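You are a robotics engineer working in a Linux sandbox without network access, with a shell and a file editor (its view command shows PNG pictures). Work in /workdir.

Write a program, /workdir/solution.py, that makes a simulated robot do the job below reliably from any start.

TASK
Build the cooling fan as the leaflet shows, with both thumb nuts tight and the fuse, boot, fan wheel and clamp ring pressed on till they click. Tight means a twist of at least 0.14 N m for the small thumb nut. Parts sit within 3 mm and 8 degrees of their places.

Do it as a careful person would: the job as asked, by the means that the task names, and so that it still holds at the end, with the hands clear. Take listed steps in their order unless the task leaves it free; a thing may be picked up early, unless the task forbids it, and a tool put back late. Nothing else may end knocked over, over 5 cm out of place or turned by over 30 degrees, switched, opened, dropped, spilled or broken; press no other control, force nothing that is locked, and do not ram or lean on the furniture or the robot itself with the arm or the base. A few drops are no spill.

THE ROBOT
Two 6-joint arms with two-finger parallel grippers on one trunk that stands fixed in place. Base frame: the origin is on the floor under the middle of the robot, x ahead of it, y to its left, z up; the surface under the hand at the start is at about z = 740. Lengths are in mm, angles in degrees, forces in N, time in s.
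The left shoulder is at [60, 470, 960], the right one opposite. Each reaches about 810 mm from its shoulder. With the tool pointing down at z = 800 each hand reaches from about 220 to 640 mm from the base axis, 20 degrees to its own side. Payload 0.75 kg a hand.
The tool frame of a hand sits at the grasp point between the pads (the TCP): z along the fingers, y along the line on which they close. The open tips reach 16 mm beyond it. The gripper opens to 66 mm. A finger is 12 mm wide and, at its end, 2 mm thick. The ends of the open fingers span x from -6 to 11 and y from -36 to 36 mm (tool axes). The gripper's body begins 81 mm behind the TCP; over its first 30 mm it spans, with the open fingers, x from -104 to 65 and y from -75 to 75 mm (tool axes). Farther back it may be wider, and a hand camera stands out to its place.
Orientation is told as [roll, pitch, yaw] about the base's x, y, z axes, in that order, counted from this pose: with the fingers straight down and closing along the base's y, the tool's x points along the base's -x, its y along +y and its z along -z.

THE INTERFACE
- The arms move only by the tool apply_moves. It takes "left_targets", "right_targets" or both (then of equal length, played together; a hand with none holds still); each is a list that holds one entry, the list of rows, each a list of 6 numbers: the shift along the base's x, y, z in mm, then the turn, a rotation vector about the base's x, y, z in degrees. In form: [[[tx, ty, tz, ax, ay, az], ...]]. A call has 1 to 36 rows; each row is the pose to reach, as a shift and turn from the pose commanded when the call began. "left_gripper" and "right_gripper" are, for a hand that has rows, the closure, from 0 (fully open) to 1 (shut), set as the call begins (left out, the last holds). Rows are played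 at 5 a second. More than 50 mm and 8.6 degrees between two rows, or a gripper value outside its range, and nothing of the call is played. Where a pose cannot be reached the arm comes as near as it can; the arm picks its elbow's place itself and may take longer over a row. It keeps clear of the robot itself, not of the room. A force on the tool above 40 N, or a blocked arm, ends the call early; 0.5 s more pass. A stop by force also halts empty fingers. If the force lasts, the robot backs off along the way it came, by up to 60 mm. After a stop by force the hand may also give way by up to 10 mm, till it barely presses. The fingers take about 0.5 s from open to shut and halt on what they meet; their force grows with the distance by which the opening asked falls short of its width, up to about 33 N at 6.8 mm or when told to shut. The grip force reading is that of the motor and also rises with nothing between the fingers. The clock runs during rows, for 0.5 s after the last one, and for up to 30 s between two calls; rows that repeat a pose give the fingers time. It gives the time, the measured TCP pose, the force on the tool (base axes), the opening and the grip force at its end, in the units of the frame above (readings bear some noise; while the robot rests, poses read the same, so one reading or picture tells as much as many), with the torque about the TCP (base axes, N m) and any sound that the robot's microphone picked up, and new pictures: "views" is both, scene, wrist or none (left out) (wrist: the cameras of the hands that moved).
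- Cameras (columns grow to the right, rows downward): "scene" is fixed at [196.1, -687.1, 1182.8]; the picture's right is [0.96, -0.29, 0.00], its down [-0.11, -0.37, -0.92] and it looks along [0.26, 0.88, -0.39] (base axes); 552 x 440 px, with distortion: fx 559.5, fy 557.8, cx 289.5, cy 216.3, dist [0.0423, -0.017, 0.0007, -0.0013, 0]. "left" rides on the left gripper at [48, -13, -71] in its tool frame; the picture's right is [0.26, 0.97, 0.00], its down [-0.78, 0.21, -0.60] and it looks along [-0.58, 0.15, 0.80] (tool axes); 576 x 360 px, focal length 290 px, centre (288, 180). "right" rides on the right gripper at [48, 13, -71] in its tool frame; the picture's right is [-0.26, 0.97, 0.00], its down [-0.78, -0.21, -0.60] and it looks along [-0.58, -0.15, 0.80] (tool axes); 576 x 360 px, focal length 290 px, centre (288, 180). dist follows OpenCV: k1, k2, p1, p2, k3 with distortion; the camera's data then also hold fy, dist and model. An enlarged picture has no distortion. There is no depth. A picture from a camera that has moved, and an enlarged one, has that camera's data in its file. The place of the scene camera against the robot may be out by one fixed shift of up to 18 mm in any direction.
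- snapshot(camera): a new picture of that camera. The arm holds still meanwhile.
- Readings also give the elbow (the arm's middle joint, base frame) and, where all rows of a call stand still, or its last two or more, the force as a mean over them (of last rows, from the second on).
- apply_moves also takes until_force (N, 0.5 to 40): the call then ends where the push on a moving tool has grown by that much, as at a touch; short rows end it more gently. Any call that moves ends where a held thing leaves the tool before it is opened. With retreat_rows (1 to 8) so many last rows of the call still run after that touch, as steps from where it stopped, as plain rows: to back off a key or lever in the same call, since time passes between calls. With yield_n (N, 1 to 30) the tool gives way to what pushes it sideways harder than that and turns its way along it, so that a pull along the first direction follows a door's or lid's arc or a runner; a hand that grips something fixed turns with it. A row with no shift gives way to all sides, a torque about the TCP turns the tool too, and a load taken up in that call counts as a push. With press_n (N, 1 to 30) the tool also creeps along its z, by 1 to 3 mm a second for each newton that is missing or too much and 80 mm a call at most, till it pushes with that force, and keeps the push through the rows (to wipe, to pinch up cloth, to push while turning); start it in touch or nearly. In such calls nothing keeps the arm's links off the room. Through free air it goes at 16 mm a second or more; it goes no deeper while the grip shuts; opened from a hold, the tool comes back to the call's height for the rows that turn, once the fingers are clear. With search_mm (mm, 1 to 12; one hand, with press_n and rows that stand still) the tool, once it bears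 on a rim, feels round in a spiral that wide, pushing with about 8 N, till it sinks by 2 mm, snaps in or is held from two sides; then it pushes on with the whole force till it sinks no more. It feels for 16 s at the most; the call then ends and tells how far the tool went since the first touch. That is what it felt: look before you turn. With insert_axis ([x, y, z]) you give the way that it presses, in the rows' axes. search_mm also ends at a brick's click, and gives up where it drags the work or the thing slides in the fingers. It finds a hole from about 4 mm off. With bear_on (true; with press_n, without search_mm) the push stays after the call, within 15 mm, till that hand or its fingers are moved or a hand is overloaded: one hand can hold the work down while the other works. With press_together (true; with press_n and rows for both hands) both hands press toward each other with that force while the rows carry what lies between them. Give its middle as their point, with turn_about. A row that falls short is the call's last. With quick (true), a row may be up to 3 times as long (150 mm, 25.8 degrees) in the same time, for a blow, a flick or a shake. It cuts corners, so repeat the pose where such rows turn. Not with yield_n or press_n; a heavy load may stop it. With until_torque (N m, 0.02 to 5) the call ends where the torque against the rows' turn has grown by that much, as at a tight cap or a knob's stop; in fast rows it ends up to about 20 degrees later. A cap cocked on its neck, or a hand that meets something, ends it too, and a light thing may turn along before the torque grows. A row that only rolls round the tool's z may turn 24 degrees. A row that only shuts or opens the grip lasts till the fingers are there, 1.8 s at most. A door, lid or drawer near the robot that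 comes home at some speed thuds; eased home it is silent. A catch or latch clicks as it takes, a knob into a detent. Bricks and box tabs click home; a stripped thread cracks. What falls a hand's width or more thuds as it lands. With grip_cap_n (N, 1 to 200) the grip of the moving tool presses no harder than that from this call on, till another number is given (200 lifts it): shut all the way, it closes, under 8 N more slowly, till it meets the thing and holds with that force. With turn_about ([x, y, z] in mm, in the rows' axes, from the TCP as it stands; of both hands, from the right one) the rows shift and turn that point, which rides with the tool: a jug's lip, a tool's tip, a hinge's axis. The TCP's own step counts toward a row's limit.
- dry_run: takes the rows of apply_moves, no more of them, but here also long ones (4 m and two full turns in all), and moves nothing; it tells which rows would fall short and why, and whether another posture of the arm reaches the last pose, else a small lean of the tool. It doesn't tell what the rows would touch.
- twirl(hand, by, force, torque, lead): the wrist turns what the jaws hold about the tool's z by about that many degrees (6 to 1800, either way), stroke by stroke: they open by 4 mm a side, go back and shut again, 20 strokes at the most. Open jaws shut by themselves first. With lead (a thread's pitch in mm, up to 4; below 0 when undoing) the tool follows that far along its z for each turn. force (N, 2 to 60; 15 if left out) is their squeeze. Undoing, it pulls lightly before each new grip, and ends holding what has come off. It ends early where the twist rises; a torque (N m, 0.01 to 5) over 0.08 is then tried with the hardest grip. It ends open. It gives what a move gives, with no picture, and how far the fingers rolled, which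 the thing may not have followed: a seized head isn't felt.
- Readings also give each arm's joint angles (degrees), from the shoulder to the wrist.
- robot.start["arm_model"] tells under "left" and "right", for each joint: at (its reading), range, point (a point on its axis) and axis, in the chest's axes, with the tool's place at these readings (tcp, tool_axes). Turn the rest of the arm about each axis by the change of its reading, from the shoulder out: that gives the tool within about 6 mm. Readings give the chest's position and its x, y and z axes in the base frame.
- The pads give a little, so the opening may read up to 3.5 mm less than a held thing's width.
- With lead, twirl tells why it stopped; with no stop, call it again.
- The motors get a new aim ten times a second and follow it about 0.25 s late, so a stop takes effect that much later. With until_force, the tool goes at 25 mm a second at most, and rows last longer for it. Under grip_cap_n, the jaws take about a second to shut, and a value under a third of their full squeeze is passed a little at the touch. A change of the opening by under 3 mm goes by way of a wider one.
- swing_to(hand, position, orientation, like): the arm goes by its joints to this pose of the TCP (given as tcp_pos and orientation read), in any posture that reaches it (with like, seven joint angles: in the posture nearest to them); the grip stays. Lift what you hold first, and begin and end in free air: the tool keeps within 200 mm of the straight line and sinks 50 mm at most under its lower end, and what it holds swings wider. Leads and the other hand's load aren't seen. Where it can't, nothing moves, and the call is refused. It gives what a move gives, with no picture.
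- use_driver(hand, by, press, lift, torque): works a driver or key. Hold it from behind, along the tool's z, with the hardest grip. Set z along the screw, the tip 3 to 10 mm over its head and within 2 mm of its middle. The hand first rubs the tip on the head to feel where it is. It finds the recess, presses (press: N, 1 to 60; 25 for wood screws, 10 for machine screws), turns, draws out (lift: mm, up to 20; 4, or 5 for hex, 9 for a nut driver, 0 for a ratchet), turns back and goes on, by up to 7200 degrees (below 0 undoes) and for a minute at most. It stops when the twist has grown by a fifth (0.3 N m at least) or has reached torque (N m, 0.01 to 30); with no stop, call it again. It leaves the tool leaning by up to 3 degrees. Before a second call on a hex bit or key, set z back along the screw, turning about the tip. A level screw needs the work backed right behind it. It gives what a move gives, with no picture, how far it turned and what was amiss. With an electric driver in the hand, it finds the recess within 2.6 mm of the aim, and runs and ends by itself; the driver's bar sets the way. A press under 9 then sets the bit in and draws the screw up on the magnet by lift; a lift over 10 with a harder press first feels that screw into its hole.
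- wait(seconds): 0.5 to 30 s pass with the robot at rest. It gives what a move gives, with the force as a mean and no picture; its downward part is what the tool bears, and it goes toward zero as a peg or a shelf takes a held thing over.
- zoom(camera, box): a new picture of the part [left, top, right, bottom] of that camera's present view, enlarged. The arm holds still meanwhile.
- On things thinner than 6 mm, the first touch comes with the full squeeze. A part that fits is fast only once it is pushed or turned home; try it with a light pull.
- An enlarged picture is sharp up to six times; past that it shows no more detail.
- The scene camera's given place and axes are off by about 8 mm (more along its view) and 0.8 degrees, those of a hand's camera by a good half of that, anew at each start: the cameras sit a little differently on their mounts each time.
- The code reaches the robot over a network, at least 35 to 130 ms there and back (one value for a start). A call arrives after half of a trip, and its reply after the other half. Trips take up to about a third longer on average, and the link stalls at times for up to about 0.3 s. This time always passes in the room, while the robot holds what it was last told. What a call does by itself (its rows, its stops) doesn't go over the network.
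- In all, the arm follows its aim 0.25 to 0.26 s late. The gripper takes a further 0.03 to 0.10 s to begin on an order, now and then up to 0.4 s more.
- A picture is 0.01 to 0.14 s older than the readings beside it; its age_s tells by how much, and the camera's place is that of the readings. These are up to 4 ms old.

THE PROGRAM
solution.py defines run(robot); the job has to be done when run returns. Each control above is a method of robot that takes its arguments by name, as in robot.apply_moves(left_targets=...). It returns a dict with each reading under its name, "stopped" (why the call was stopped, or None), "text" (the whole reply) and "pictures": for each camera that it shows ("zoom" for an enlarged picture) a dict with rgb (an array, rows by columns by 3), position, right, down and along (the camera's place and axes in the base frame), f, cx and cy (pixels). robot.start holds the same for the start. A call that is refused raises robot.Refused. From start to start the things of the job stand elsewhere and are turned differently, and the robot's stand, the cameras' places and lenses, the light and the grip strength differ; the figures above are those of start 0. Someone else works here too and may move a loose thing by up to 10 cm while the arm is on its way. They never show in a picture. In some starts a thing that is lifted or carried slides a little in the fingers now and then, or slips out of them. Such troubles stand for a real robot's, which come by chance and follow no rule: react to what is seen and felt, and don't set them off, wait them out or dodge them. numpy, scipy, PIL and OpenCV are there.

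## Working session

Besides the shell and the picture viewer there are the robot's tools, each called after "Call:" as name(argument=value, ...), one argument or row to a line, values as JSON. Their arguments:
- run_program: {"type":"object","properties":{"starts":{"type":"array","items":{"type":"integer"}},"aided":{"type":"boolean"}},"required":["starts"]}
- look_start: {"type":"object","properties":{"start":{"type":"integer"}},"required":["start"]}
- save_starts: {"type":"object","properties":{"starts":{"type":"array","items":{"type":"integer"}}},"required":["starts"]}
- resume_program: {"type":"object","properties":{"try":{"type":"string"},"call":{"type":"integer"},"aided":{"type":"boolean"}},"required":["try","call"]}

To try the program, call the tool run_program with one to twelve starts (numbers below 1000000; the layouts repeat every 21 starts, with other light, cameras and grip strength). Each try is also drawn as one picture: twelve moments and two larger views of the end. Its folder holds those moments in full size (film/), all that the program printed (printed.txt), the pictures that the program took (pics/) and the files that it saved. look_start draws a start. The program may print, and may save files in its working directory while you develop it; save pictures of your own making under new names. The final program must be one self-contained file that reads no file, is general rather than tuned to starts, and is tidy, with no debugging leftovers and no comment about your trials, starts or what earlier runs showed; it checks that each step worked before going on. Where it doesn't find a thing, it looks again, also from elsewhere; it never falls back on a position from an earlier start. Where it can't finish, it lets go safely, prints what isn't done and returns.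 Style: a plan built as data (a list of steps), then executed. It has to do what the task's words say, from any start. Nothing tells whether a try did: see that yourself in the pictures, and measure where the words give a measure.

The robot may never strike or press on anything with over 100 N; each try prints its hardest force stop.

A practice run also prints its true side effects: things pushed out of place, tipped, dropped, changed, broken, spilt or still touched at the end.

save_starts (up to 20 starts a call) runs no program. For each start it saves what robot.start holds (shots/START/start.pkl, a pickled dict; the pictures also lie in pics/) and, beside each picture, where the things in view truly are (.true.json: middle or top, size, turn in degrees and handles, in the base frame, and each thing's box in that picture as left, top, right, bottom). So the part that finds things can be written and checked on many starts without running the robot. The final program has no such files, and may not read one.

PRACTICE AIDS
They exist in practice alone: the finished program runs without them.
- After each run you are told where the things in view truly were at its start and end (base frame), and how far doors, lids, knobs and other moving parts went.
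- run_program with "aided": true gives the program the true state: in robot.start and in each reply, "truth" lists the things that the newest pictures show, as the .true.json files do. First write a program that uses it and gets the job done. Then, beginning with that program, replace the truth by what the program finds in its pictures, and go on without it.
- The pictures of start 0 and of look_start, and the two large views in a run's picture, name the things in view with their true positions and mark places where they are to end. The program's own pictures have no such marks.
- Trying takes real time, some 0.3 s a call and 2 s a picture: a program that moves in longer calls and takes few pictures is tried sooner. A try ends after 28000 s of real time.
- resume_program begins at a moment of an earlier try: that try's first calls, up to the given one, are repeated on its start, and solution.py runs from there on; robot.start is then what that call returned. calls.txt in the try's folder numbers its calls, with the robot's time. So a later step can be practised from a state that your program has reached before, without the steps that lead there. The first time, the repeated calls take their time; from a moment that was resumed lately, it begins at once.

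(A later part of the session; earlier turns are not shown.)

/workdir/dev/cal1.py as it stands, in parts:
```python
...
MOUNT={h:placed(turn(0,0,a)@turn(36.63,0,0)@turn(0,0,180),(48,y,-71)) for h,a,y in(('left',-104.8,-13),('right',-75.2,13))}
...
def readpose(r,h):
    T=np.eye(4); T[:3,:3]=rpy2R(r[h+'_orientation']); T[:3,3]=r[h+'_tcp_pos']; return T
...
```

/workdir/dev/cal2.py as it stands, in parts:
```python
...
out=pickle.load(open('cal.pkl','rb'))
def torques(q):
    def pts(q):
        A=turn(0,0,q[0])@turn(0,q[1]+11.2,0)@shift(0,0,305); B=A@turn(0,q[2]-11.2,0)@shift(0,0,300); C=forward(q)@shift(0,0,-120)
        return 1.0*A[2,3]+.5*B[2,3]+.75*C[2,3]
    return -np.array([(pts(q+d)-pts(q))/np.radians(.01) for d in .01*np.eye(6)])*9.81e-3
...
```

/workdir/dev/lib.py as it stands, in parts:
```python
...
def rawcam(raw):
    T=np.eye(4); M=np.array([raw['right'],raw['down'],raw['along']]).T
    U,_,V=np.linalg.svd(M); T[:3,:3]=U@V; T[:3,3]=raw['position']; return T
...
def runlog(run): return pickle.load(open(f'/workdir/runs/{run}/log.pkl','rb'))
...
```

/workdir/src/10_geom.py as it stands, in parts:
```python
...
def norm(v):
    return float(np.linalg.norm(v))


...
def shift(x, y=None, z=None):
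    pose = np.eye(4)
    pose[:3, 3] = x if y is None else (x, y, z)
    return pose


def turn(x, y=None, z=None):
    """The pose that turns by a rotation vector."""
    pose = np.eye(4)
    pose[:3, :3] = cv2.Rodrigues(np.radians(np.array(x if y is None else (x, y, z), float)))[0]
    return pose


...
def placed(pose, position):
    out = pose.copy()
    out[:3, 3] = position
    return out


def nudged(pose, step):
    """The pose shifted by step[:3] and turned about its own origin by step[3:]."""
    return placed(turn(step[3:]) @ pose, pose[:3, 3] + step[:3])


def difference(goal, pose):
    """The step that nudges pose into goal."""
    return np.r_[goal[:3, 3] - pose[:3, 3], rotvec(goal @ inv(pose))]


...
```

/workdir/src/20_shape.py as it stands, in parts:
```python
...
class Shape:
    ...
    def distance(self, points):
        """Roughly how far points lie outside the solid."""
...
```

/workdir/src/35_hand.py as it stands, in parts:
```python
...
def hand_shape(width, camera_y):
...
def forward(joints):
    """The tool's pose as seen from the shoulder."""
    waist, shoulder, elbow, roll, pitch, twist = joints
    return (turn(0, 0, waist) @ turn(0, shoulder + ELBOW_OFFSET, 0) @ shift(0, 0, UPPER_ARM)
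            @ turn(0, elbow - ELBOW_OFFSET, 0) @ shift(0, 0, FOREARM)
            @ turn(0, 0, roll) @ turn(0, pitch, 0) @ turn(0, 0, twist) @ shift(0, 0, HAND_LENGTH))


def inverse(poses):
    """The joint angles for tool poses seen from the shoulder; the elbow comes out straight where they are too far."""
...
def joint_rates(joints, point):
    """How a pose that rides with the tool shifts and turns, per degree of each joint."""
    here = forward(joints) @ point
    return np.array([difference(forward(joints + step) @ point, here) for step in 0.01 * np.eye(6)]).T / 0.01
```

```bash
cd /workdir/dev
cat ../runs/010_start*/printed.txt | head; python - <<'EOF'
from cal2 import *
D=out[0,'right']; Qr=np.array([inverse(d['read']) for d in D]);Qc=np.array([inverse(d['cmd']) for d in D])
L=[l for l in runlog('010_start0')['log'] if l['tag']=='view'][26:]
for i in range(1,26):
    if np.abs(Qr[i]-Qc[i]).max()>2.6: print(i,Qc[i-1],Qc[i],Qr[i]-Qc[i],L[i]['reply']['right_tcp_pos'],L[i]['reply']['right_wrist_force'])
print(L[3]['reply']['text'])
EOF
```

```text
6 [55.85 29.15 80.21 -4.43 40.94  8.4 ] [67.4  42.93 35.78 -4.32 83.07 13.31] [-0.19  1.6  -3.45  0.58  2.78 -0.92] [306.1, 82.0, 1010.2] [-5.3, -10.0, -4.0]
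9 [ 23.7   15.44  93.67  44.84  68.35 -94.9 ] [48.43 53.15 34.56 -2.95 74.95  9.79] [-0.02  1.11 -2.61  0.64  2.6  -0.93] [486.3, -1.4, 915.2] [-8.8, -9.2, -1.5]
15 [49.85 37.05 56.6   1.47 63.55 -3.78] [ 47.5   50.93  40.13   7.01  78.6  -34.41] [ 0.01  0.8  -2.12  0.27  2.81  0.19] [448.9, -8.3, 904.8] [-9.3, -9.3, -1.8]
17 [   6.49   27.42   89.11   44.13   85.02 -122.  ] [ 60.77  34.3   79.43 -36.28  36.77  57.12] [-0.14 -0.58  0.11  1.96  1.02 -2.72] [412.8, 16.2, 902.8] [-3.5, -6.2, 0.8]
19 [ 22.72   5.07  97.4   18.92  62.45 -53.32] [51.52 54.49 34.27  1.83 74.15 -6.19] [ 0.04  2.59 -5.27  0.59  3.85 -0.8 ] [450.4, 35.0, 901.8] [-8.0, -10.5, -2.1]
20 [51.52 54.49 34.27  1.83 74.15 -6.19] [ 52.56  43.79  30.07   4.27 104.32 -65.61] [ -0.29   9.66 -16.04   0.49   9.42   0.66] [384.0, -26.4, 1006.7] [1.6, 1.3, -2.9]
clock: 104.3
left_tcp_pos: [330.4, 448.3, 1000.0]
left_orientation: [-0.1, 0.8, -0.2]
left_wrist_force: [2.9, -0.4, -0.4]
left_torque: [-0.04, -0.05, 0.03]
left_gripper_width: 65.6
left_grasp_force: 0.0
left_joint angles: [4.5, -14.8, 0.0, 117.4, 0.2, 78.2, 4.2]
left_elbow: [41.0, 471.0, 1265.1]
right_tcp_pos: [418.1, 41.3, 928.9]
right_orientation: [0.7, -22.4, 73.5]
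right_wrist_force: [-7.0, -8.4, -0.6]
right_torque: [0.14, -0.07, -0.01]
right_gripper_width: 65.8
right_grasp_force: 0.0
right_joint angles: [52.3, 44.9, 0.0, 48.4, 9.4, 66.3, -23.7]
right_elbow: [215.0, -268.8, 1131.0]
right joints allow a turn about the tool's z of: [190.0, -150.0]
chest position: [0.0, -0.1, 960.2]
chest axes: [[1.0, 0.0, 0.0], [0.0, 1.0, 0.0], [0.0, 0.0, 1.0]]
```

```bash
cd /workdir/dev && python - <<'EOF'
from cal2 import *
for k,D in out.items():
    Qr=np.array([inverse(d['read']) for d in D]);Qc=np.array([inverse(d['cmd']) for d in D]); tq=np.array([torques(q) for q in Qr])[1:]; dq=np.diff(Qr,axis=0); sg=np.sign(dq)
    J=np.array([joint_rates(q,np.eye(4)) for q in Qr])[1:]; Ji=np.linalg.inv(J); E=np.array([difference(d['read'],d['cmd']) for d in D])[1:]
    L=np.einsum('nij,nj->ni',Ji,E); I=np.tile(np.eye(6),(25,1,1))
    A=np.concatenate([Ji,I,I*sg[:,None],(I*(tq-[0,8.4,3.7,0,0,0])[:,None])[...,[1,3,4]]],2); AA=A.reshape(-1,A.shape[2])
    x=np.linalg.solve(AA.T@AA+.003*np.eye(A.shape[2]),AA.T@L.ravel()); r=L-A@x
    print(k,'off',x[:6],'b',x[6:12],'F',x[12:18],'g',x[18:],'\n    res',r.std(0))
EOF
```

```text
(0, 'left') off [ 0.42 -0.52  5.83 -0.32 -0.03  0.11] b [-0.06  1.36  0.32  0.24  0.08  0.06] F [-0.11 -0.74 -0.32 -0.3  -0.1  -0.29] g [ 0.16 -0.13  0.55] 
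    res [0.22 0.28 0.33 0.14 0.16 0.26]
(0, 'right') off [ 6.54  1.1  15.34  0.24 -0.99  0.86] b [ 0.27  0.63  1.91  0.64 -0.35  0.64] F [ 0.04 -0.79 -0.35 -0.14 -0.16 -0.15] g [0.11 1.81 0.43] 
    res [0.18 0.48 0.73 0.25 0.35 0.27]
(5, 'left') off [-0.29 -0.43  4.63  0.01  0.28 -0.1 ] b [-0.04  1.02  0.03  0.11  0.3   0.04] F [ 0.01 -0.73 -0.42 -0.14 -0.21 -0.19] g [ 0.18  0.52 -0.88] 
    res [0.12 0.26 0.23 0.14 0.22 0.17]
(5, 'right') off [-1.23  1.98 10.98 -0.1  -0.54  1.2 ] b [-0.35  1.44  0.74  0.46 -0.36  0.49] F [ 0.03 -0.97 -0.48 -0.18 -0.19 -0.15] g [0.19 1.   0.14] 
    res [0.12 0.13 0.29 0.14 0.24 0.17]
(8, 'left') off [-0.7   1.21  7.64 -0.1   0.13 -0.26] b [-0.05  1.16  0.44  0.07 -0.11 -0.03] F [-0.08 -0.79 -0.58 -0.13 -0.2  -0.15] g [ 0.14  0.52 -0.1 ] 
    res [0.19 0.49 0.55 0.19 0.38 0.22]
(8, 'right') off [ 0.45 -1.47  2.61 -0.16  0.    0.86] b [0.05 0.78 0.22 0.17 0.33 0.53] F [-0.01 -0.95 -0.26 -0.19 -0.11 -0.25] g [ 0.24 -0.4   0.89] 
    res [0.19 0.31 0.57 0.24 0.35 0.27]
(2, 'left') off [ 2.58 -1.03  8.59 -0.07 -0.6  -0.65] b [ 0.06  0.76  1.25 -0.34 -0.08 -0.36] F [ 0.08 -0.85 -0.59 -0.06 -0.28 -0.06] g [0.16 1.55 0.57] 
    res [0.14 0.38 0.31 0.21 0.23 0.23]
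(2, 'right') off [ 2.36  0.67  8.85  0.51 -0.22 -0.13] b [ 0.17  1.06  0.71 -0.19  0.03 -0.21] F [ 0.08 -0.67 -0.43 -0.15 -0.19 -0.26] g [0.07 1.53 0.18] 
    res [0.12 0.39 0.31 0.16 0.23 0.18]
```

```bash
cd /workdir/dev && df -h /workdir | tail -1; du -sh ../runs; python - <<'EOF'
from cal1 import *
for s in (0,5):
  R=runlog(f'010_start{s}')
  for h in MOUNT:
    L=[l for l in R['log'] if h in l['reply'].get('pictures',{})]
    D=np.array([difference(inv(readpose(l['reply'],h))@rawcam(l['reply']['pictures'][h]),MOUNT[h]) for l in L]); print(h,D.mean(0).round(3).tolist(),D.std(0))
print({k:v for k,v in L[5]['reply']['pictures'][h].items() if k!='rgb'})
print({k:v for k,v in R['start']['pictures']['scene'].items() if k!='rgb'})
print(L[5]['reply'].keys())
print([ (j['range']) for j in R['start']['arm_model']['right']['joints']] if 'joints' in R['start']['arm_model']['right'] else R['start']['arm_model']['right'].keys())
P=np.array([[pickle.load(open(f'/workdir/shots/{s}/start.pkl','rb'))[k] for k in('left_tcp_pos','right_tcp_pos','chest position')] for s in range(21)]); print(P.reshape(21,9)[:,:6].round(), P[:,2].std(0))
EOF
```

```text
/dev/vda        252G  2.3G   79G   3% /
570M	../runs
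left [-0.096, -0.17, -0.319, -0.041, 0.022, 0.027] [0.45 0.21 0.21 0.05 0.07 0.03]
right [-0.292, -0.31, 0.37, -0.013, -0.084, 0.074] [0.21 0.31 0.17 0.06 0.04 0.03]
left [0.12, -0.145, -0.6, -0.022, 0.056, -0.081] [0.35 0.34 0.23 0.05 0.03 0.02]
right [-0.236, -0.587, 0.356, -0.074, 0.001, -0.002] [0.33 0.33 0.2  0.03 0.06 0.03]
{'position': array([ 509.7, -161. ,  968. ]), 'right': array([-0.99,  0.01,  0.11]), 'down': array([0.1 , 0.58, 0.81]), 'along': array([-0.06,  0.81, -0.58]), 'f': 289.5, 'cx': 288.0, 'cy': 180.0, 'age_s': 0.03}
{'position': array([ 356.2, -770.9, 1055.2]), 'right': array([ 0.99, -0.15,  0.  ]), 'down': array([-0.04, -0.24, -0.97]), 'along': array([ 0.14,  0.96, -0.24]), 'f': 562.6, 'cx': 289.5, 'cy': 216.3, 'fy': 560.8, 'dist': array([ 0.04, -0.02,  0.  , -0.  ,  0.  ]), 'model': 'radial', 'age_s': 0.041}
dict_keys(['stopped', 'text', 'clock', 'left_tcp_pos', 'left_orientation', 'left_wrist_force', 'left_torque', 'left_gripper_width', 'left_grasp_force', 'left_joint angles', 'left_elbow', 'right_tcp_pos', 'right_orientation', 'right_wrist_force', 'right_torque', 'right_gripper_width', 'right_grasp_force', 'right_joint angles', 'right_elbow', "right joints allow a turn about the tool's z of", 'chest position', 'chest axes', 'truth', 'pictures'])
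dict_keys(['at', 'range', 'point', 'axis', 'slides', 'tcp', 'tool_axes'])
[[ 427.  407. 1059.  352.  -10.  964.]
 [ 274.   92. 1072.  320. -148. 1028.]
 [ 274.   91. 1070.  399. -226.  992.]
 [ 416.  314. 1066.  345.  -70.  966.]
 [ 338.  100. 1003.  317. -157. 1042.]
 [ 377.  180.  998.  270. -101. 1057.]
 [ 411.  275. 1050.  349.  -49.  997.]
 [ 322.  144. 1016.  320. -150. 1033.]
 [ 278.   78. 1083.  324. -141. 1054.]
 [ 334.  114. 1035.  312. -166. 1070.]
 [ 367.  198. 1022.  271.  -99. 1055.]
 [ 343.   82. 1013.  376. -181. 1003.]
 [ 373.  187.  992.  339.  -97. 1032.]
 [ 377.  326. 1012.  350.  -37.  965.]
 [ 332.  118.  992.  372. -189. 1001.]
 [ 284.   46. 1039.  373. -186. 1016.]
 [ 359.  214. 1056.  349.  -46.  965.]
 [ 360.  261. 1038.  349.  -49.  994.]
 [ 352.  225. 1028.  287.  -26. 1039.]
 [ 412.  342. 1038.  283.  -54. 1043.]
 [ 270.  102. 1059.  328. -129. 1037.]] [0.08 0.09 0.12]
```

```bash
cd /workdir && cat > src/50_arm.py <<'EOF'
# ---------------------------------------------------------------------------
# An arm: its sag and friction, the error of its readings, its camera
# ---------------------------------------------------------------------------

JOINT_LOW = np.array([-110, -45, 27, -165, 8, -172])
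JOINT_HIGH = np.array([110, 70, 160, 165, 120, 172])
USUAL_FRICTION = np.array([0.16, 0.8, 0.42, 0.2, 0.25, 0.25])
USUAL_SAG = np.array([0, 1.1, 0.5, 0, 0, 0])

# The error of the readings: joint offsets, shoulder shift, flex, tool offset, and a rest that holds only nearby.
OFFSETS, STAND, FLEX, TOOL, NEARBY = slice(0, 6), slice(6, 9), 9, slice(10, 16), slice(16, 22)
ERROR_SPREAD = np.r_[1, 0.8, 1.5, 2.5, 2.5, 2.5, 12, 12, 6, 0.8, [0.5] * 3, [0.3] * 3, [0.7] * 3, [0.2] * 3]


class Trouble(Exception):
    """Something didn't go as planned."""


def joint_margin(joints):
    """How many degrees the joints are inside their working range."""
    return np.minimum(joints - JOINT_LOW, JOINT_HIGH - joints).min(-1)


def leaning(azimuth, lean):
    """The tool's axes with the fingers leaning from straight down toward an azimuth, closing across it."""
    return turn(0, 0, azimuth) @ turn(0, -lean, 0) @ TOOL_DOWN


def outreach(joints):
    """How far the wrist is out, from -1 at the shoulder to 0 at the usual working distance."""
    upper, lower = np.radians(joints[..., 1] + ELBOW_OFFSET), np.radians(joints[..., 1] + joints[..., 2])
    return (UPPER_ARM * np.sin(upper) + FOREARM * np.sin(lower)) / 520 - 1


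def carried(offset):
    """Turns the nudge of a pose into that of a pose which rides with it, so far off."""
    matrix = np.eye(6)
    matrix[:3, 3:] = np.radians(np.cross(np.eye(3), offset)).T
    return matrix


def line_to(start, goal, stride, ease=True):
    """Poses along the straight way, about stride mm apart and closer toward the end."""
    step = difference(goal, start)
    count = int(np.ceil(max(norm(step[:3]), 5 * norm(step[3:]), 0.1) / stride * (1.5 if ease else 1)))
    return [nudged(start, step * (1 - (1 - k / count) ** (1.5 if ease else 1))) for k in range(1, count + 1)]


class Arm:
    def __init__(self, robot, name):
        side = 1 if name == "left" else -1
        self.robot, self.name, self.side = robot, name, side
        self.stand = shift(60, 470 * side, 960)
        self.shoulder = self.stand
        self.mount = placed(turn(0, 0, -90 - 14.8 * side) @ turn(36.63, 0, 0) @ turn(0, 0, 180), (48, -13 * side, -71))
        self.error, self.doubt = np.zeros(22), np.diag(ERROR_SPREAD ** 2.0)
        self.friction, self.slack = USUAL_FRICTION, np.zeros(6)
        self.part = self.held = None
        self.read(robot.start)
        self.ordered = self.joints - USUAL_SAG
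        self.order_is_known = False

    def read(self, reply):
        pose = shift(reply[f"{self.name}_tcp_pos"])
        pose[:3, :3] = Rotation.from_euler("xyz", reply[f"{self.name}_orientation"], degrees=True).as_matrix()
        self.joints = inverse(inv(self.stand) @ pose @ TOOL_DOWN)
        self.width = float(reply[f"{self.name}_gripper_width"])
        self.force = np.array(reply[f"{self.name}_wrist_force"], float)
        self.torque = np.array(reply[f"{self.name}_torque"], float)
        self.reply = reply

    # Where the hand truly is

    def pose_at(self, joints, error=None):
        error = self.error if error is None else error
        true = joints + error[OFFSETS] + np.eye(6)[1] * error[FLEX] * outreach(joints)
        return nudged(shift(error[STAND]) @ self.shoulder @ forward(true) @ nudged(np.eye(4), error[TOOL]), error[NEARBY])

    def joints_for(self, poses):
        poses, nearby = np.array(poses), self.error[NEARBY]
        poses[..., :3, 3] -= nearby[:3]
        poses[..., :3, :3] = turn(-nearby[3:])[:3, :3] @ poses[..., :3, :3]
        true = inverse(inv(shift(self.error[STAND]) @ self.shoulder) @ poses @ inv(nudged(np.eye(4), self.error[TOOL])))
        joints = true - self.error[OFFSETS]
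        joints[..., 1] -= self.error[FLEX] * outreach(joints)
        return joints

    @property
    def pose(self):
        return self.pose_at(self.joints)

    def shape(self, width=None):
        return hand_shape(round(self.width if width is None else width, 1), -13 * self.side)

    def error_rates(self):
        here = self.pose
        return np.array([difference(self.pose_at(self.joints, self.error + step), here)
                         for step in 0.01 * np.eye(len(self.error))]).T / 0.01

    def pose_doubt(self):
        rates = self.error_rates()
        return rates @ self.doubt @ rates.T

    def learn(self, seen, noise):
        """Take in that the hand was seen at a pose, with that covariance."""
        before = self.error
        for _ in range(2):
            rates = self.error_rates()
            gain = self.doubt @ rates.T @ np.linalg.inv(rates @ self.doubt @ rates.T + noise)
            self.error = before + gain @ (difference(seen, self.pose) + rates @ (self.error - before))
        self.doubt = self.doubt - gain @ rates @ self.doubt
        self.doubt = (self.doubt + self.doubt.T) / 2

    def forget(self, travel):
        keep = np.ones(len(self.error))
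        keep[NEARBY] = np.exp(-travel / 150)
        self.error = self.error * keep
        self.doubt = self.doubt * np.outer(keep, keep) + np.diag((1 - keep ** 2 + 3e-7 * travel) * ERROR_SPREAD ** 2)

    # Moving

    def send(self, orders, width=None, **options):
        """Order a row of joint angles, and an opening."""
        if width is not None:
            options[f"{self.name}_gripper"] = float(np.clip(1 - width / FULL_WIDTH, 0, 1))
        rows, last = [], self.ordered
        for order in np.clip(orders, JOINT_LOW - 5, JOINT_HIGH + 3):
            step = difference(forward(order), forward(last))
            count = int(max(norm(step[:3]) / 46, norm(step[3:]) / 8.2)) + 1
            rows += list(np.linspace(last, order, count + 1)[1:])
            last = order
        for first in range(0, len(rows), 36):
            origin, before, batch = forward(self.ordered), forward(self.joints), rows[first:first + 36]
            options[f"{self.name}_targets"] = [[difference(forward(row), origin).tolist() for row in batch]]
            self.read(self.robot.apply_moves(**options))
            self.ordered = batch[-1]
            self.forget(norm(difference(forward(self.joints), before) * (1, 1, 1, 3, 3, 3)) + 1)
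            if self.reply["stopped"] or "out of reach" in self.reply["text"]:
                self.ordered, self.slack, self.order_is_known = self.joints - USUAL_SAG, np.zeros(6), False
                raise Trouble(f"the {self.name} arm was stopped: {self.reply['stopped'] or 'out of reach'}")

    def follow(self, path, width=None, touching=False, **options):
        """Lead the joints along a path, with each order ahead of its joint by the friction."""
        start, last, slack, orders = self.joints, self.joints, self.slack, []
        lag = self.ordered - self.joints - self.slack
        for joints in path:
            slack = np.clip(slack, -self.friction, self.friction)
            slack += (np.sign(joints - last) * self.friction - slack) * np.clip(abs(joints - last) / 0.08, 0, 0.9)
            orders.append(joints + lag + slack - USUAL_SAG * (outreach(joints) - outreach(start)))
            last = joints
        self.send(orders, width, **options)
        self.slack = slack + last - self.joints
        if not touching:
            self.slack = np.where(abs(self.joints - start) > 0.3, slack, np.clip(self.slack, -self.friction, self.friction))

    def trace(self, poses, width=None, touching=False, **options):
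        self.follow(self.joints_for(poses), width, touching, **options)

    def glide(self, goal, stride=12.0, width=None, touching=False):
        self.trace(line_to(self.pose, goal, stride), width, touching)

    def settle(self, goal, point, within, tries=4, weights=(1, 1, 0.35, 0.45, 0.45, 0.45)):
        """Bring a frame that rides with the tool to where it is when the tool is at the goal. Gives the miss."""
        for attempt in range(tries + 1):
            miss = difference(goal @ point, self.pose @ point) * weights
            if norm(miss) < within or attempt == tries:
                return norm(miss)
            rates = np.kron(np.eye(2), self.shoulder[:3, :3]) @ joint_rates(self.joints, point) * np.c_[list(weights)]
            damping = np.diag([2.0, 3.0, 2.0, 0.2, 0.3, 0.15]) ** 2 / (1 + norm(miss) / 2)
            self.follow([self.joints + np.linalg.solve(rates.T @ rates + damping, rates.T @ miss)])

    def grip(self, width, rows=1, **options):
        """Set the opening and leave the orders as they are."""
        start = self.joints
        self.send([self.ordered] * rows, width, **options)
        self.slack = self.slack + start - self.joints

    def swing_to(self, joints):
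        """Go through free air to joint angles, by a move that also fixes what is ordered."""
        pose = self.stand @ forward(joints)
        orientation = Rotation.from_matrix((pose @ TOOL_DOWN)[:3, :3]).as_euler("xyz", degrees=True)
        self.read(self.robot.swing_to(hand=self.name, position=pose[:3, 3].tolist(), orientation=orientation.tolist(),
                                      like=self.reply[f"{self.name}_joint angles"]))
        self.ordered, self.order_is_known = joints, True
        self.slack = np.clip(joints + USUAL_SAG * (1 + outreach(joints)) - self.joints, -self.friction, self.friction)
        self.forget(100)

    def feel_friction(self):
        """Rock all joints to and fro and see how far they trail."""
        middle, lags = self.ordered, []
        for way in (1, -1, 1, -1, 1):
            self.send(np.linspace(self.ordered, middle + way * (USUAL_FRICTION + 0.9), 4)[1:])
            lags.append(way * (self.ordered - self.joints))
        self.friction = np.clip(0.7 * np.mean(lags[1:], 0) + 0.3 * USUAL_FRICTION, 0.5 * USUAL_FRICTION, 2 * USUAL_FRICTION)
        self.slack = self.friction.copy()


EOF
cat > build.sh <<'EOF'
#!/bin/sh
# build.sh [extra dev files...] -> solution.py
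cd /workdir && cat src/*.py "$@" > solution.py && python -m py_compile solution.py && wc -l solution.py
EOF
chmod +x build.sh
cat > /tmp/x.py <<'EOF'
def run(robot):
    np.set_printoptions(precision=2,suppress=True,linewidth=250,sign=' ',floatmode='fixed')
    f=open('out.txt','w'); P=lambda *a:print(*a,file=f,flush=True)
    A={n:Arm(robot,n) for n in('left','right')}
    for a in A.values():
        a.swing_to(a.joints_for(shift(330,450*a.side,1000)@leaning(0,0))); P(a.reply['text'][:200].replace('\n','|'),a.joints-a.ordered)
    rng=np.random.default_rng(0)
    for a,az in zip(A.values(),(-45,10)):
        G=shift(520,40*a.side,900)@leaning(az,45) if a.side>0 else shift(520,-60,900)@leaning(az,45)
        a.follow(np.linspace(a.joints,a.joints_for(shift(0,0,30)@G),12)[1:]); P('arrive',difference(a.pose,shift(0,0,30)@G),a.joints-a.ordered)
        a.feel_friction(); P('F',a.friction,a.joints-a.ordered+a.slack)
        tip=shift(FINGERTIP)
        for k in range(5):
            g=shift(*rng.normal(size=2)*15,0)@G
            a.trace(line_to(a.pose,shift(0,0,25)@g,30)+line_to(shift(0,0,25)@g,g,12)); out=[difference(a.pose@tip,g@tip)]
            for i in range(3): a.settle(g,tip,0,1); out.append(difference(a.pose@tip,g@tip)[:3])
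            P('settle',*out); out=[]
            for dz in (-5,-12,-30): a.glide(shift(0,0,dz)@g,6); out.append(difference(a.pose@tip,shift(0,0,dz)@g@tip)[:3])
            a.grip(20+k); out.append(difference(a.pose@tip,shift(0,0,dz)@g@tip)[:3])
            a.read(robot.wait(seconds=3)); out.append(difference(a.pose@tip,shift(0,0,dz)@g@tip)[:3])
            for dz in (-25,-10): a.glide(shift(0,0,dz)@g,6); out.append(difference(a.pose@tip,shift(0,0,dz)@g@tip)[:3])
            P('   down x3,grip,wait,up x2',*out)
EOF
./build.sh /tmp/x.py
```

```text
855 solution.py
```

Call:
run_program(
  starts=[0,15],
  aided=true,
)

```text
start 0: the program crashed; ended at 114 s after 79 calls; force stops 1, the hardest at 40 N; side effects: none; picture: runs/011_start0/film.png
truly, at the start (base frame, mm): rubber grommet middle [341.0, 375.0, 745.0], turned -12.0 degrees; rubber grommet middle [273.0, 372.0, 745.0], turned -56.0 degrees; silver bearing bracket middle [404.0, 267.0, 758.0], turned -134.0 degrees; motor stator middle [570.0, 418.0, 765.0], turned -119.0 degrees; motor rotor middle [619.0, 202.0, 793.0], turned 175.0 degrees; nylon collar middle [487.0, 434.0, 744.0], turned 128.0 degrees; gold bearing bracket middle [406.0, 97.0, 762.0], turned 75.0 degrees; small thumb nut middle [326.0, -149.0, 749.0], turned -47.0 degrees; small thumb nut middle [587.0, -55.0, 761.0], turned -121.0 degrees; red thermal fuse middle [404.0, -228.0, 748.0], turned -15.0 degrees; blue terminal boot middle [613.0, 32.0, 760.0], turned 100.0 degrees; fan wheel middle [511.0, -193.0, 761.0], turned -176.0 degrees; clamp ring middle [300.0, -5.0, 744.0], turned 11.0 degrees; fan bracket middle [512.0, 110.0, 794.0], turned -90.0 degrees; fan job board middle [505.0, 110.0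, 752.0], turned -90.0 degrees; fan leaflet middle [753.0, 138.0, 873.0], turned -90.0 degrees
truly, at the end (base frame, mm): rubber grommet middle [341.0, 375.0, 745.0], turned -12.0 degrees; rubber grommet middle [273.0, 372.0, 745.0], turned -56.0 degrees; silver bearing bracket middle [404.0, 267.0, 758.0], turned -134.0 degrees; motor stator middle [570.0, 418.0, 765.0], turned -119.0 degrees; motor rotor middle [619.0, 202.0, 793.0], turned 175.0 degrees; nylon collar middle [487.0, 434.0, 744.0], turned 128.0 degrees; gold bearing bracket middle [406.0, 97.0, 762.0], turned 75.0 degrees; small thumb nut middle [326.0, -149.0, 749.0], turned -47.0 degrees; small thumb nut middle [587.0, -55.0, 761.0], turned -121.0 degrees; red thermal fuse middle [404.0, -228.0, 748.0], turned -15.0 degrees; blue terminal boot middle [613.0, 32.0, 760.0], turned 100.0 degrees; fan wheel middle [511.0, -193.0, 761.0], turned -176.0 degrees; clamp ring middle [300.0, -5.0, 744.0], turned 11.0 degrees; fan bracket middle [512.0, 110.0, 794.0], turned -90.0 degrees; fan job board middle [505.0, 110.0, 752.0], turned -90.0 degrees; fan leaflet middle [753.0, 138.0, 873.0], turned -90.0 degrees
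Traceback (most recent call last):
  File "solution.py", line 854, in run
    for dz in (-25,-10): a.glide(shift(0,0,dz)@g,6); out.append(difference(a.pose@tip,shift(0,0,dz)@g@tip)[:3])
                         ~~~~~~~^^^^^^^^^^^^^^^^^^^
  File "solution.py", line 796, in glide
    self.trace(line_to(self.pose, goal, stride), width, touching)
    ~~~~~~~~~~^^^^^^^^^^^^^^^^^^^^^^^^^^^^^^^^^^^^^^^^^^^^^^^^^^^
  File "solution.py", line 793, in trace
    self.follow(self.joints_for(poses), width, touching, **options)
    ~~~~~~~~~~~^^^^^^^^^^^^^^^^^^^^^^^^^^^^^^^^^^^^^^^^^^^^^^^^^^^^
  File "solution.py", line 787, in follow
    self.send(orders, width, **options)
    ~~~~~~~~~^^^^^^^^^^^^^^^^^^^^^^^^^^
  File "solution.py", line 776, in send
    raise Trouble(f"the {self.name} arm was stopped: {self.reply['stopped'] or 'out of reach'}")
<run_path>.Trouble: the right arm was stopped: stopped in row 3 (right hand): the force on the tool passed its limit at 40 N (the readings are from after the stop); the commanded pose is now the measured one

start 15: the program crashed; ended at 175 s after 123 calls; force stops 1, the hardest at 40 N; side effects: none; picture: runs/011_start15/film.png
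truly, at the start (base frame, mm): rubber grommet middle [366.0, -24.0, 757.0], turned -45.0 degrees; rubber grommet middle [317.0, 223.0, 745.0], turned 33.0 degrees; silver bearing bracket middle [487.0, 341.0, 746.0], turned 67.0 degrees; motor stator middle [390.0, 89.0, 770.0], turned 103.0 degrees; motor rotor middle [331.0, 172.0, 781.0], turned 72.0 degrees; nylon collar middle [519.0, -174.0, 756.0], turned -170.0 degrees; gold bearing bracket middle [365.0, -109.0, 758.0], turned 173.0 degrees; small thumb nut middle [624.0, 48.0, 761.0], turned -136.0 degrees; small thumb nut middle [610.0, -160.0, 761.0], turned -116.0 degrees; red thermal fuse middle [356.0, -204.0, 745.0], turned 1.0 degrees; blue terminal boot middle [479.0, -325.0, 748.0], turned 26.0 degrees; fan wheel middle [581.0, -284.0, 769.0], turned 65.0 degrees; clamp ring middle [406.0, -168.0, 756.0], turned -16.0 degrees; fan bracket middle [512.0, 10.0, 794.0], turned -90.0 degrees; fan job board middle [505.0, 10.0, 752.0], turned -90.0 degrees
truly, at the end (base frame, mm): rubber grommet middle [366.0, -24.0, 757.0], turned -45.0 degrees; rubber grommet middle [317.0, 223.0, 745.0], turned 33.0 degrees; silver bearing bracket middle [487.0, 341.0, 746.0], turned 67.0 degrees; motor stator middle [390.0, 89.0, 770.0], turned 103.0 degrees; motor rotor middle [331.0, 172.0, 781.0], turned 72.0 degrees; nylon collar middle [519.0, -174.0, 756.0], turned -170.0 degrees; gold bearing bracket middle [365.0, -109.0, 758.0], turned 173.0 degrees; small thumb nut middle [624.0, 48.0, 761.0], turned -136.0 degrees; small thumb nut middle [610.0, -160.0, 761.0], turned -116.0 degrees; red thermal fuse middle [356.0, -204.0, 745.0], turned 1.0 degrees; blue terminal boot middle [479.0, -325.0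, 748.0], turned 26.0 degrees; fan wheel middle [581.0, -284.0, 769.0], turned 65.0 degrees; clamp ring middle [406.0, -168.0, 756.0], turned -16.0 degrees; fan bracket middle [512.0, 10.0, 794.0], turned -90.0 degrees; fan job board middle [505.0, 10.0, 752.0], turned -90.0 degrees; fan leaflet middle [769.0, 78.0, 873.0], turned -89.0 degrees
Traceback (most recent call last):
  File "solution.py", line 854, in run
    for dz in (-25,-10): a.glide(shift(0,0,dz)@g,6); out.append(difference(a.pose@tip,shift(0,0,dz)@g@tip)[:3])
                         ~~~~~~~^^^^^^^^^^^^^^^^^^^
  File "solution.py", line 796, in glide
    self.trace(line_to(self.pose, goal, stride), width, touching)
    ~~~~~~~~~~^^^^^^^^^^^^^^^^^^^^^^^^^^^^^^^^^^^^^^^^^^^^^^^^^^^
  File "solution.py", line 793, in trace
    self.follow(self.joints_for(poses), width, touching, **options)
    ~~~~~~~~~~~^^^^^^^^^^^^^^^^^^^^^^^^^^^^^^^^^^^^^^^^^^^^^^^^^^^^
  File "solution.py", line 787, in follow
    self.send(orders, width, **options)
    ~~~~~~~~~^^^^^^^^^^^^^^^^^^^^^^^^^^
  File "solution.py", line 776, in send
    raise Trouble(f"the {self.name} arm was stopped: {self.reply['stopped'] or 'out of reach'}")
<run_path>.Trouble: the right arm was stopped: stopped in row 3 (left hand): the force on the tool passed its limit at 40 N (the readings are from after the stop) (hand on the other arm); the commanded pose is now the measured one
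```

```bash
cd /workdir; cat runs/011_start*/out.txt
```

```text
clock: 1.4|left_tcp_pos: [330.5, 449.5, 995.3]|left_orientation: [0.0, 1.1, -0.1]|left_wrist_force: [4.9, -1.0, 1.0]|left_torque: [0.07, 0.15, -0.01]|left_gripper_width: 65.9|left_grasp_force: 0.1|lef [-0.04  1.04 -0.04 -0.08  0.10  0.08]
clock: 3.7|left_tcp_pos: [330.1, 450.0, 994.8]|left_orientation: [0.1, 1.1, -0.1]|left_wrist_force: [4.1, 0.5, 0.6]|left_torque: [-0.03, 0.03, 0.0]|left_gripper_width: 65.9|left_grasp_force: 0.1|left_ [ 0.12  0.95  0.00 -0.01  0.25  0.22]
arrive [-4.80 -2.90 -2.30  0.55  0.44 -0.33] [-0.41  0.31  0.86  0.90  0.87 -1.00]
F [ 0.16  0.90  0.50  0.10  0.18  0.20] [ 0.16  1.11  0.70 -0.66  0.13  0.98]
settle [-0.45 -0.15 -0.62  0.07  0.07  0.50] [-1.29 -0.86 -1.13] [ 0.04 -0.30 -0.30] [ 1.22  1.19 -0.20]
   down x3,grip,wait,up x2 [ 0.29 -1.07  0.22] [-0.40 -0.56  0.02] [ 0.15  1.12 -0.50] [-0.07  0.93 -1.02] [-0.41  1.13 -2.13] [ 1.34 -0.66  1.79] [ 0.22 -0.28  1.13]
settle [-1.87  1.19 -1.96  0.58 -0.02 -0.68] [-0.81 -0.08 -1.35] [ 1.07  0.50 -0.41] [ 0.17 -0.60 -0.01]
   down x3,grip,wait,up x2 [ 0.28 -0.06 -0.92] [-1.09  0.21 -0.03] [-0.32  0.82 -1.05] [-0.42  0.82 -1.35] [-0.53  1.33 -2.26] [ 1.47 -1.63  2.26] [ 0.57 -0.33  1.16]
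settle [-3.07  0.18 -2.15  0.16  0.26 -0.37] [ 0.82 -0.04  0.15] [ 0.59 -0.87  0.65] [ 0.78 -0.78  0.75]
   down x3,grip,wait,up x2 [-0.04  1.47 -3.03] [-1.71  0.14 -1.79] [ 1.69 -0.54  1.73] [ 1.20 -0.06 -0.10] [ 1.40 -0.06 -1.00] [-0.27  0.57  0.90] [ 0.60 -0.36  0.65]
settle [-0.87  1.42 -1.36  0.28  0.28 -0.40] [-0.53  0.76 -1.31] [-0.33 -0.64 -0.17] [-0.63 -0.94 -0.07]
   down x3,grip,wait,up x2 [-0.72 -1.66 -0.50] [ 0.06 -0.32  1.52] [ 0.58 -0.04  0.13] [ 0.58  0.06 -0.17] [ 0.34  0.50 -1.60] [ 0.86  0.08  0.92] [ 0.45 -0.06 -0.07]
settle [-1.16 -0.43  1.15  0.41  0.01 -0.12] [-0.69  0.04  0.00] [ 0.53  1.39 -1.31] [-0.27  0.59 -1.32]
   down x3,grip,wait,up x2 [ 0.54 -0.64  3.09] [-0.35  1.64 -2.03] [ 0.42  0.38 -0.66] [ 0.40  0.16 -1.76] [ 0.28  0.28 -2.58] [-0.20 -1.21 -1.08] [ 1.24 -0.37  2.86]
arrive [ 1.70 -5.20 -1.50  0.04  0.21 -0.73] [-0.59  0.04  1.49  0.09  0.21  0.27]
F [ 0.32  1.20  0.63  0.12  0.22  0.12] [-0.69  0.15 -0.51  0.24 -0.06  3.70]
settle [ 7.40 -6.91  5.23  1.01 -0.05 -1.51] [ 6.55 -5.50  2.77] [ 5.16 -5.84  1.00] [ 5.21 -5.73  1.23]
clock: 2.0|left_tcp_pos: [330.0, 450.1, 995.6]|left_orientation: [0.2, 1.2, -0.1]|left_wrist_force: [5.4, -1.0, 1.5]|left_torque: [0.05, 0.19, -0.03]|left_gripper_width: 66.0|left_grasp_force: 0.2|lef [-0.06  1.00 -0.06  0.11  0.27  0.02]
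clock: 3.5|left_tcp_pos: [329.7, 450.0, 995.3]|left_orientation: [0.2, 1.2, -0.1]|left_wrist_force: [5.8, -1.3, 0.3]|left_torque: [0.05, 0.17, 0.02]|left_gripper_width: 66.0|left_grasp_force: 0.1|left [-0.07  0.95  0.02  0.18  0.12 -0.21]
arrive [-4.10 -2.60 -1.90  0.09  0.19 -0.37] [-0.27  0.20  1.22  0.17  0.16 -0.30]
F [ 0.11  0.97  0.28  0.15  0.36  0.27] [ 0.16  1.07  0.45 -0.31  0.27  0.27]
settle [-1.84 -2.54 -1.77  0.11 -0.39 -0.45] [-0.30  1.60 -2.56] [ 0.05  0.85  0.59] [ 1.22 -0.68  2.88]
   down x3,grip,wait,up x2 [ 0.53 -0.94  0.42] [ 1.03 -1.74  1.66] [-0.66  1.34 -0.12] [-1.19  2.04 -2.53] [-1.31  1.96 -3.25] [-1.49  1.12 -1.06] [ 1.10  0.94 -1.63]
settle [ 2.45  1.18  2.85 -0.11 -0.31 -0.16] [-2.03 -1.56  0.43] [-1.23  0.31 -1.10] [ 0.91  0.48 -0.02]
   down x3,grip,wait,up x2 [-0.23  1.20 -1.75] [ 0.74 -0.93  2.35] [ 1.11 -0.60 -1.78] [ 1.11 -0.60 -1.98] [ 0.79 -0.18 -2.80] [-1.64  1.46 -0.82] [ 0.36 -0.41  1.85]
settle [ 0.45 -2.07  0.62 -0.47 -0.66 -0.36] [-1.57  1.18 -3.39] [-0.14 -0.11  1.35] [ 1.05 -0.05 -0.04]
   down x3,grip,wait,up x2 [ 0.76 -0.43 -0.28] [ 0.03 -1.30  2.13] [-0.50  0.50 -0.78] [-0.73  1.41 -2.85] [-1.07  1.81 -3.66] [ 1.69  2.57  0.19] [-0.23 -0.39 -0.30]
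settle [ 0.26 -1.72  0.91 -0.30 -0.69 -0.42] [-0.49  0.60 -1.21] [ 0.10  0.52 -0.68] [-0.03 -1.04  0.38]
   down x3,grip,wait,up x2 [ 0.45 -0.33 -0.58] [ 1.76  1.19 -1.18] [ 0.24  0.03  2.48] [-0.71 -0.52  1.18] [-1.02 -0.40  0.17] [-2.00 -0.54  0.16] [-0.13  0.65 -1.16]
settle [ 0.92 -2.69  2.41 -0.59 -0.40 -0.24] [ 1.08 -0.49  0.15] [-0.78  1.75 -2.89] [ 0.49  0.34  1.23]
   down x3,grip,wait,up x2 [ 0.38  0.63 -0.32] [-0.74  0.82 -0.42] [-0.75 -0.32 -2.19] [-0.75 -0.32 -2.39] [-0.86 -0.10 -3.11] [ 0.95 -1.26  4.51] [-1.01  2.42 -2.89]
arrive [-2.70  0.70 -1.70 -0.00  0.41  0.27] [-0.02  0.11  1.29  0.64  0.10 -0.51]
F [ 0.32  1.07  0.50  0.28  0.34  0.12] [-0.43  1.10 -0.07  0.25  0.01  1.57]
settle [ 5.24 -2.10  7.75  1.73 -0.65 -1.26] [ 2.62 -2.24  3.26] [ -0.07  -7.53 -14.50] [ 1.87 -8.34 -9.66]
   down x3,grip,wait,up x2 [ 4.57 -4.95 -0.20] [ 4.80 -2.12  4.52] [-10.88  12.48   1.82] [-11.43  12.59   0.79] [-11.44  12.61   0.49] [-8.55  9.85  0.76] [-8.12  5.28 -6.05]
settle [ 0.52  2.56  4.05  1.02 -0.14 -0.41] [ 2.27 -5.51 -1.78] [-2.74  4.51  2.82] [ 4.41 -2.99  4.59]
   down x3,grip,wait,up x2 [-2.12  3.47 -1.58] [ 3.31 -2.25  0.53] [-4.15  3.07  0.48] [-4.15  2.98  0.28] [-5.57  2.77 -1.59] [ 6.27 -2.91  8.12] [-3.98  2.62 -1.53]
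settle [ 2.31 -2.64 -4.36 -0.42  0.33 -0.15] [-1.25 -0.82 -5.20] [ 0.20 -0.73 -2.81] [ 0.93 -1.07 -1.30]
   down x3,grip,wait,up x2 [ 1.34  0.99  2.61] [-0.29  1.33 -1.35] [-1.29  0.03  0.62] [-2.81  0.38 -1.96] [-3.01 -0.01 -2.76] [ 0.41  1.73  4.92] [ 1.01  0.78  0.12]
settle [ 0.85 -3.93 -3.62 -0.23  0.06 -0.11] [ 1.26 -3.94 -3.31] [ 2.06 -2.43 -1.00] [ 2.03 -2.07 -0.61]
   down x3,grip,wait,up x2 [ 2.23 -0.98  3.95] [ 0.45  0.23  1.50] [-13.81  13.71  -6.13] [-13.81  13.70  -6.23] [-14.13  13.48  -7.24] [ 5.47 -2.51  7.66] [ 0.82 -6.20 -6.91]
settle [ 11.85 -10.16   7.44   0.97  -0.76  -1.64] [ 7.88 -9.20  0.62] [ 7.00 -8.21 -1.33] [ 6.75 -9.46 -0.52]
```

```bash
cd /workdir
ls runs | tail -12; for f in runs/009_start*/out.txt; do grep hold $f | cut -c1-130; done
cat > /tmp/x.py <<'EOF'
def run(robot):
    import pickle
    A={n:Arm(robot,n) for n in('left','right')}
    for a in A.values(): a.swing_to(a.joints_for(shift(330,450*a.side,1000)@leaning(0,0)))
    a=A['left']; log=[]
    G=shift(520,40,900)@leaning(-45,45); q0=a.joints_for(G)
    a.send(np.linspace(a.joints,q0,14)[1:]); a.read(robot.wait(seconds=10))
    def go(tag,rows):
        a.send(rows); log.append((tag,a.ordered.copy(),a.joints.copy(),{k:v for k,v in a.reply.items() if k not in('pictures','truth')}))
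    for i in range(4): go('zero',[q0])
    for i in range(8): go('tiny',[q0+np.eye(6)[5]*1e-3*(i+1)])
    for i in range(8): go('small',[q0+np.eye(6)[5]*.02*(i+1)])
    for j,st in ((5,.3),(4,.15),(3,.2),(0,.06),(2,.15),(1,.15)):
        for k in list(range(1,9))+list(range(7,-1,-1)): go(j,[q0+np.eye(6)[j]*st*k])
    pickle.dump(log,open('log.pkl','wb'))
EOF
./build.sh /tmp/x.py
```

```text
007_start11
007_start9
008_start0
008_start2
009_start0
009_start2
010_start0
010_start2
010_start5
010_start8
011_start0
011_start15
hold 22.8 1 [-0.1  0.5 -0.4  0.3  1.1 -0.3] [549.3, -31.7, 895.4] [0.7, 1.1, 1.4]
hold 24.2 2 [-0.1  0.5 -0.3  0.3  0.9 -0.4] [549.2, -31.9, 894.6] [0.5, 0.4, 0.5]
hold 25.5 3 [-0.1  0.6 -0.3  0.2  1.7 -0.4] [547.6, -33.6, 892.9] [-6.3, -5.5, -0.6]
hold 26.9 4 [-0.1  0.6 -0.3  0.2  1.8 -0.3] [547.7, -33.6, 893.0] [-2.3, -2.5, 0.7]
hold 28.3 5 [-0.1  0.6 -0.3  0.2  1.7 -0.3] [547.7, -33.5, 892.9] [1.3, 1.0, 0.4]
hold 29.9 6 [-0.1  0.6 -0.3  0.2  1.9 -0.3] [547.3, -33.8, 892.4] [-3.8, -2.7, -0.1]
hold 31.3 7 [-0.1  0.6 -0.3  0.2  2.0 -0.3] [547.0, -34.2, 892.2] [0.9, 0.5, 1.1]
hold 32.7 8 [-0.1  0.6 -0.3  0.2  2.0 -0.3] [546.9, -34.2, 892.0] [2.0, 1.0, 1.4]
hold 34.1 7 [-0.1  0.6 -0.3  0.2  2.0 -0.3] [546.8, -34.3, 891.7] [1.9, 1.1, 0.5]
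hold 35.4 6 [-0.1  0.6 -0.3  0.2  2.0 -0.3] [546.8, -34.2, 891.7] [-2.6, -3.3, 0.1]
hold 36.8 5 [-0.1  0.6 -0.3  0.2  2.0 -0.3] [546.8, -34.2, 891.7] [-2.7, -2.9, -0.4]
hold 38.2 4 [-0.1  0.6 -0.3  0.1  2.0 -0.3] [547.1, -34.2, 891.9] [-4.2, -4.1, 0.0]
hold 39.6 3 [-0.1  0.7 -0.4  0.1  2.0 -0.3] [547.2, -34.1, 892.0] [-4.3, -3.6, 0.4]
hold 41.0 2 [-0.1  0.7 -0.4  0.1  1.2 -0.3] [548.8, -32.6, 893.3] [2.8, 2.0, 0.8]
hold 42.4 1 [-0.1  0.7 -0.4  0.1  1.2 -0.3] [548.7, -32.6, 893.2] [0.0, 1.0, 0.7]
hold 43.8 0 [-0.1  0.7 -0.4  0.1  1.2 -0.3] [548.7, -32.6, 893.1] [-3.8, -3.2, -0.8]
848 solution.py
```

Call:
run_program(
  starts=[15],
  aided=true,
)

```text
start 15: the program ran to its end; ended at 108 s after 120 calls; force stops 0; side effects: none; picture: runs/012_start15/film.png
truly, at the start (base frame, mm): rubber grommet middle [366.0, -24.0, 757.0], turned -45.0 degrees; rubber grommet middle [317.0, 223.0, 745.0], turned 33.0 degrees; silver bearing bracket middle [487.0, 341.0, 746.0], turned 67.0 degrees; motor stator middle [390.0, 89.0, 770.0], turned 103.0 degrees; motor rotor middle [331.0, 172.0, 781.0], turned 72.0 degrees; nylon collar middle [519.0, -174.0, 756.0], turned -170.0 degrees; gold bearing bracket middle [365.0, -109.0, 758.0], turned 173.0 degrees; small thumb nut middle [624.0, 48.0, 761.0], turned -136.0 degrees; small thumb nut middle [610.0, -160.0, 761.0], turned -116.0 degrees; red thermal fuse middle [356.0, -204.0, 745.0], turned 1.0 degrees; blue terminal boot middle [479.0, -325.0, 748.0], turned 26.0 degrees; fan wheel middle [581.0, -284.0, 769.0], turned 65.0 degrees; clamp ring middle [406.0, -168.0, 756.0], turned -16.0 degrees; fan bracket middle [512.0, 10.0, 794.0], turned -90.0 degrees; fan job board middle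 [505.0, 10.0, 752.0], turned -90.0 degrees
truly, at the end (base frame, mm): rubber grommet middle [366.0, -24.0, 757.0], turned -45.0 degrees; rubber grommet middle [317.0, 223.0, 745.0], turned 33.0 degrees; motor stator middle [390.0, 89.0, 770.0], turned 103.0 degrees; motor rotor middle [331.0, 172.0, 781.0], turned 72.0 degrees; nylon collar middle [519.0, -174.0, 756.0], turned -170.0 degrees; gold bearing bracket middle [365.0, -109.0, 758.0], turned 173.0 degrees; small thumb nut middle [624.0, 48.0, 761.0], turned -136.0 degrees; small thumb nut middle [610.0, -160.0, 761.0], turned -116.0 degrees; red thermal fuse middle [356.0, -204.0, 745.0], turned 1.0 degrees; blue terminal boot middle [479.0, -325.0, 748.0], turned 26.0 degrees; fan wheel middle [581.0, -284.0, 769.0], turned 65.0 degrees; clamp ring middle [406.0, -168.0, 756.0], turned -16.0 degrees; fan bracket middle [512.0, 10.0, 794.0], turned -90.0 degrees; fan job board middle [505.0, 10.0, 752.0], turned -90.0 degrees; fan leaflet middle [769.0, 78.0, 873.0], turned -89.0 degrees
```

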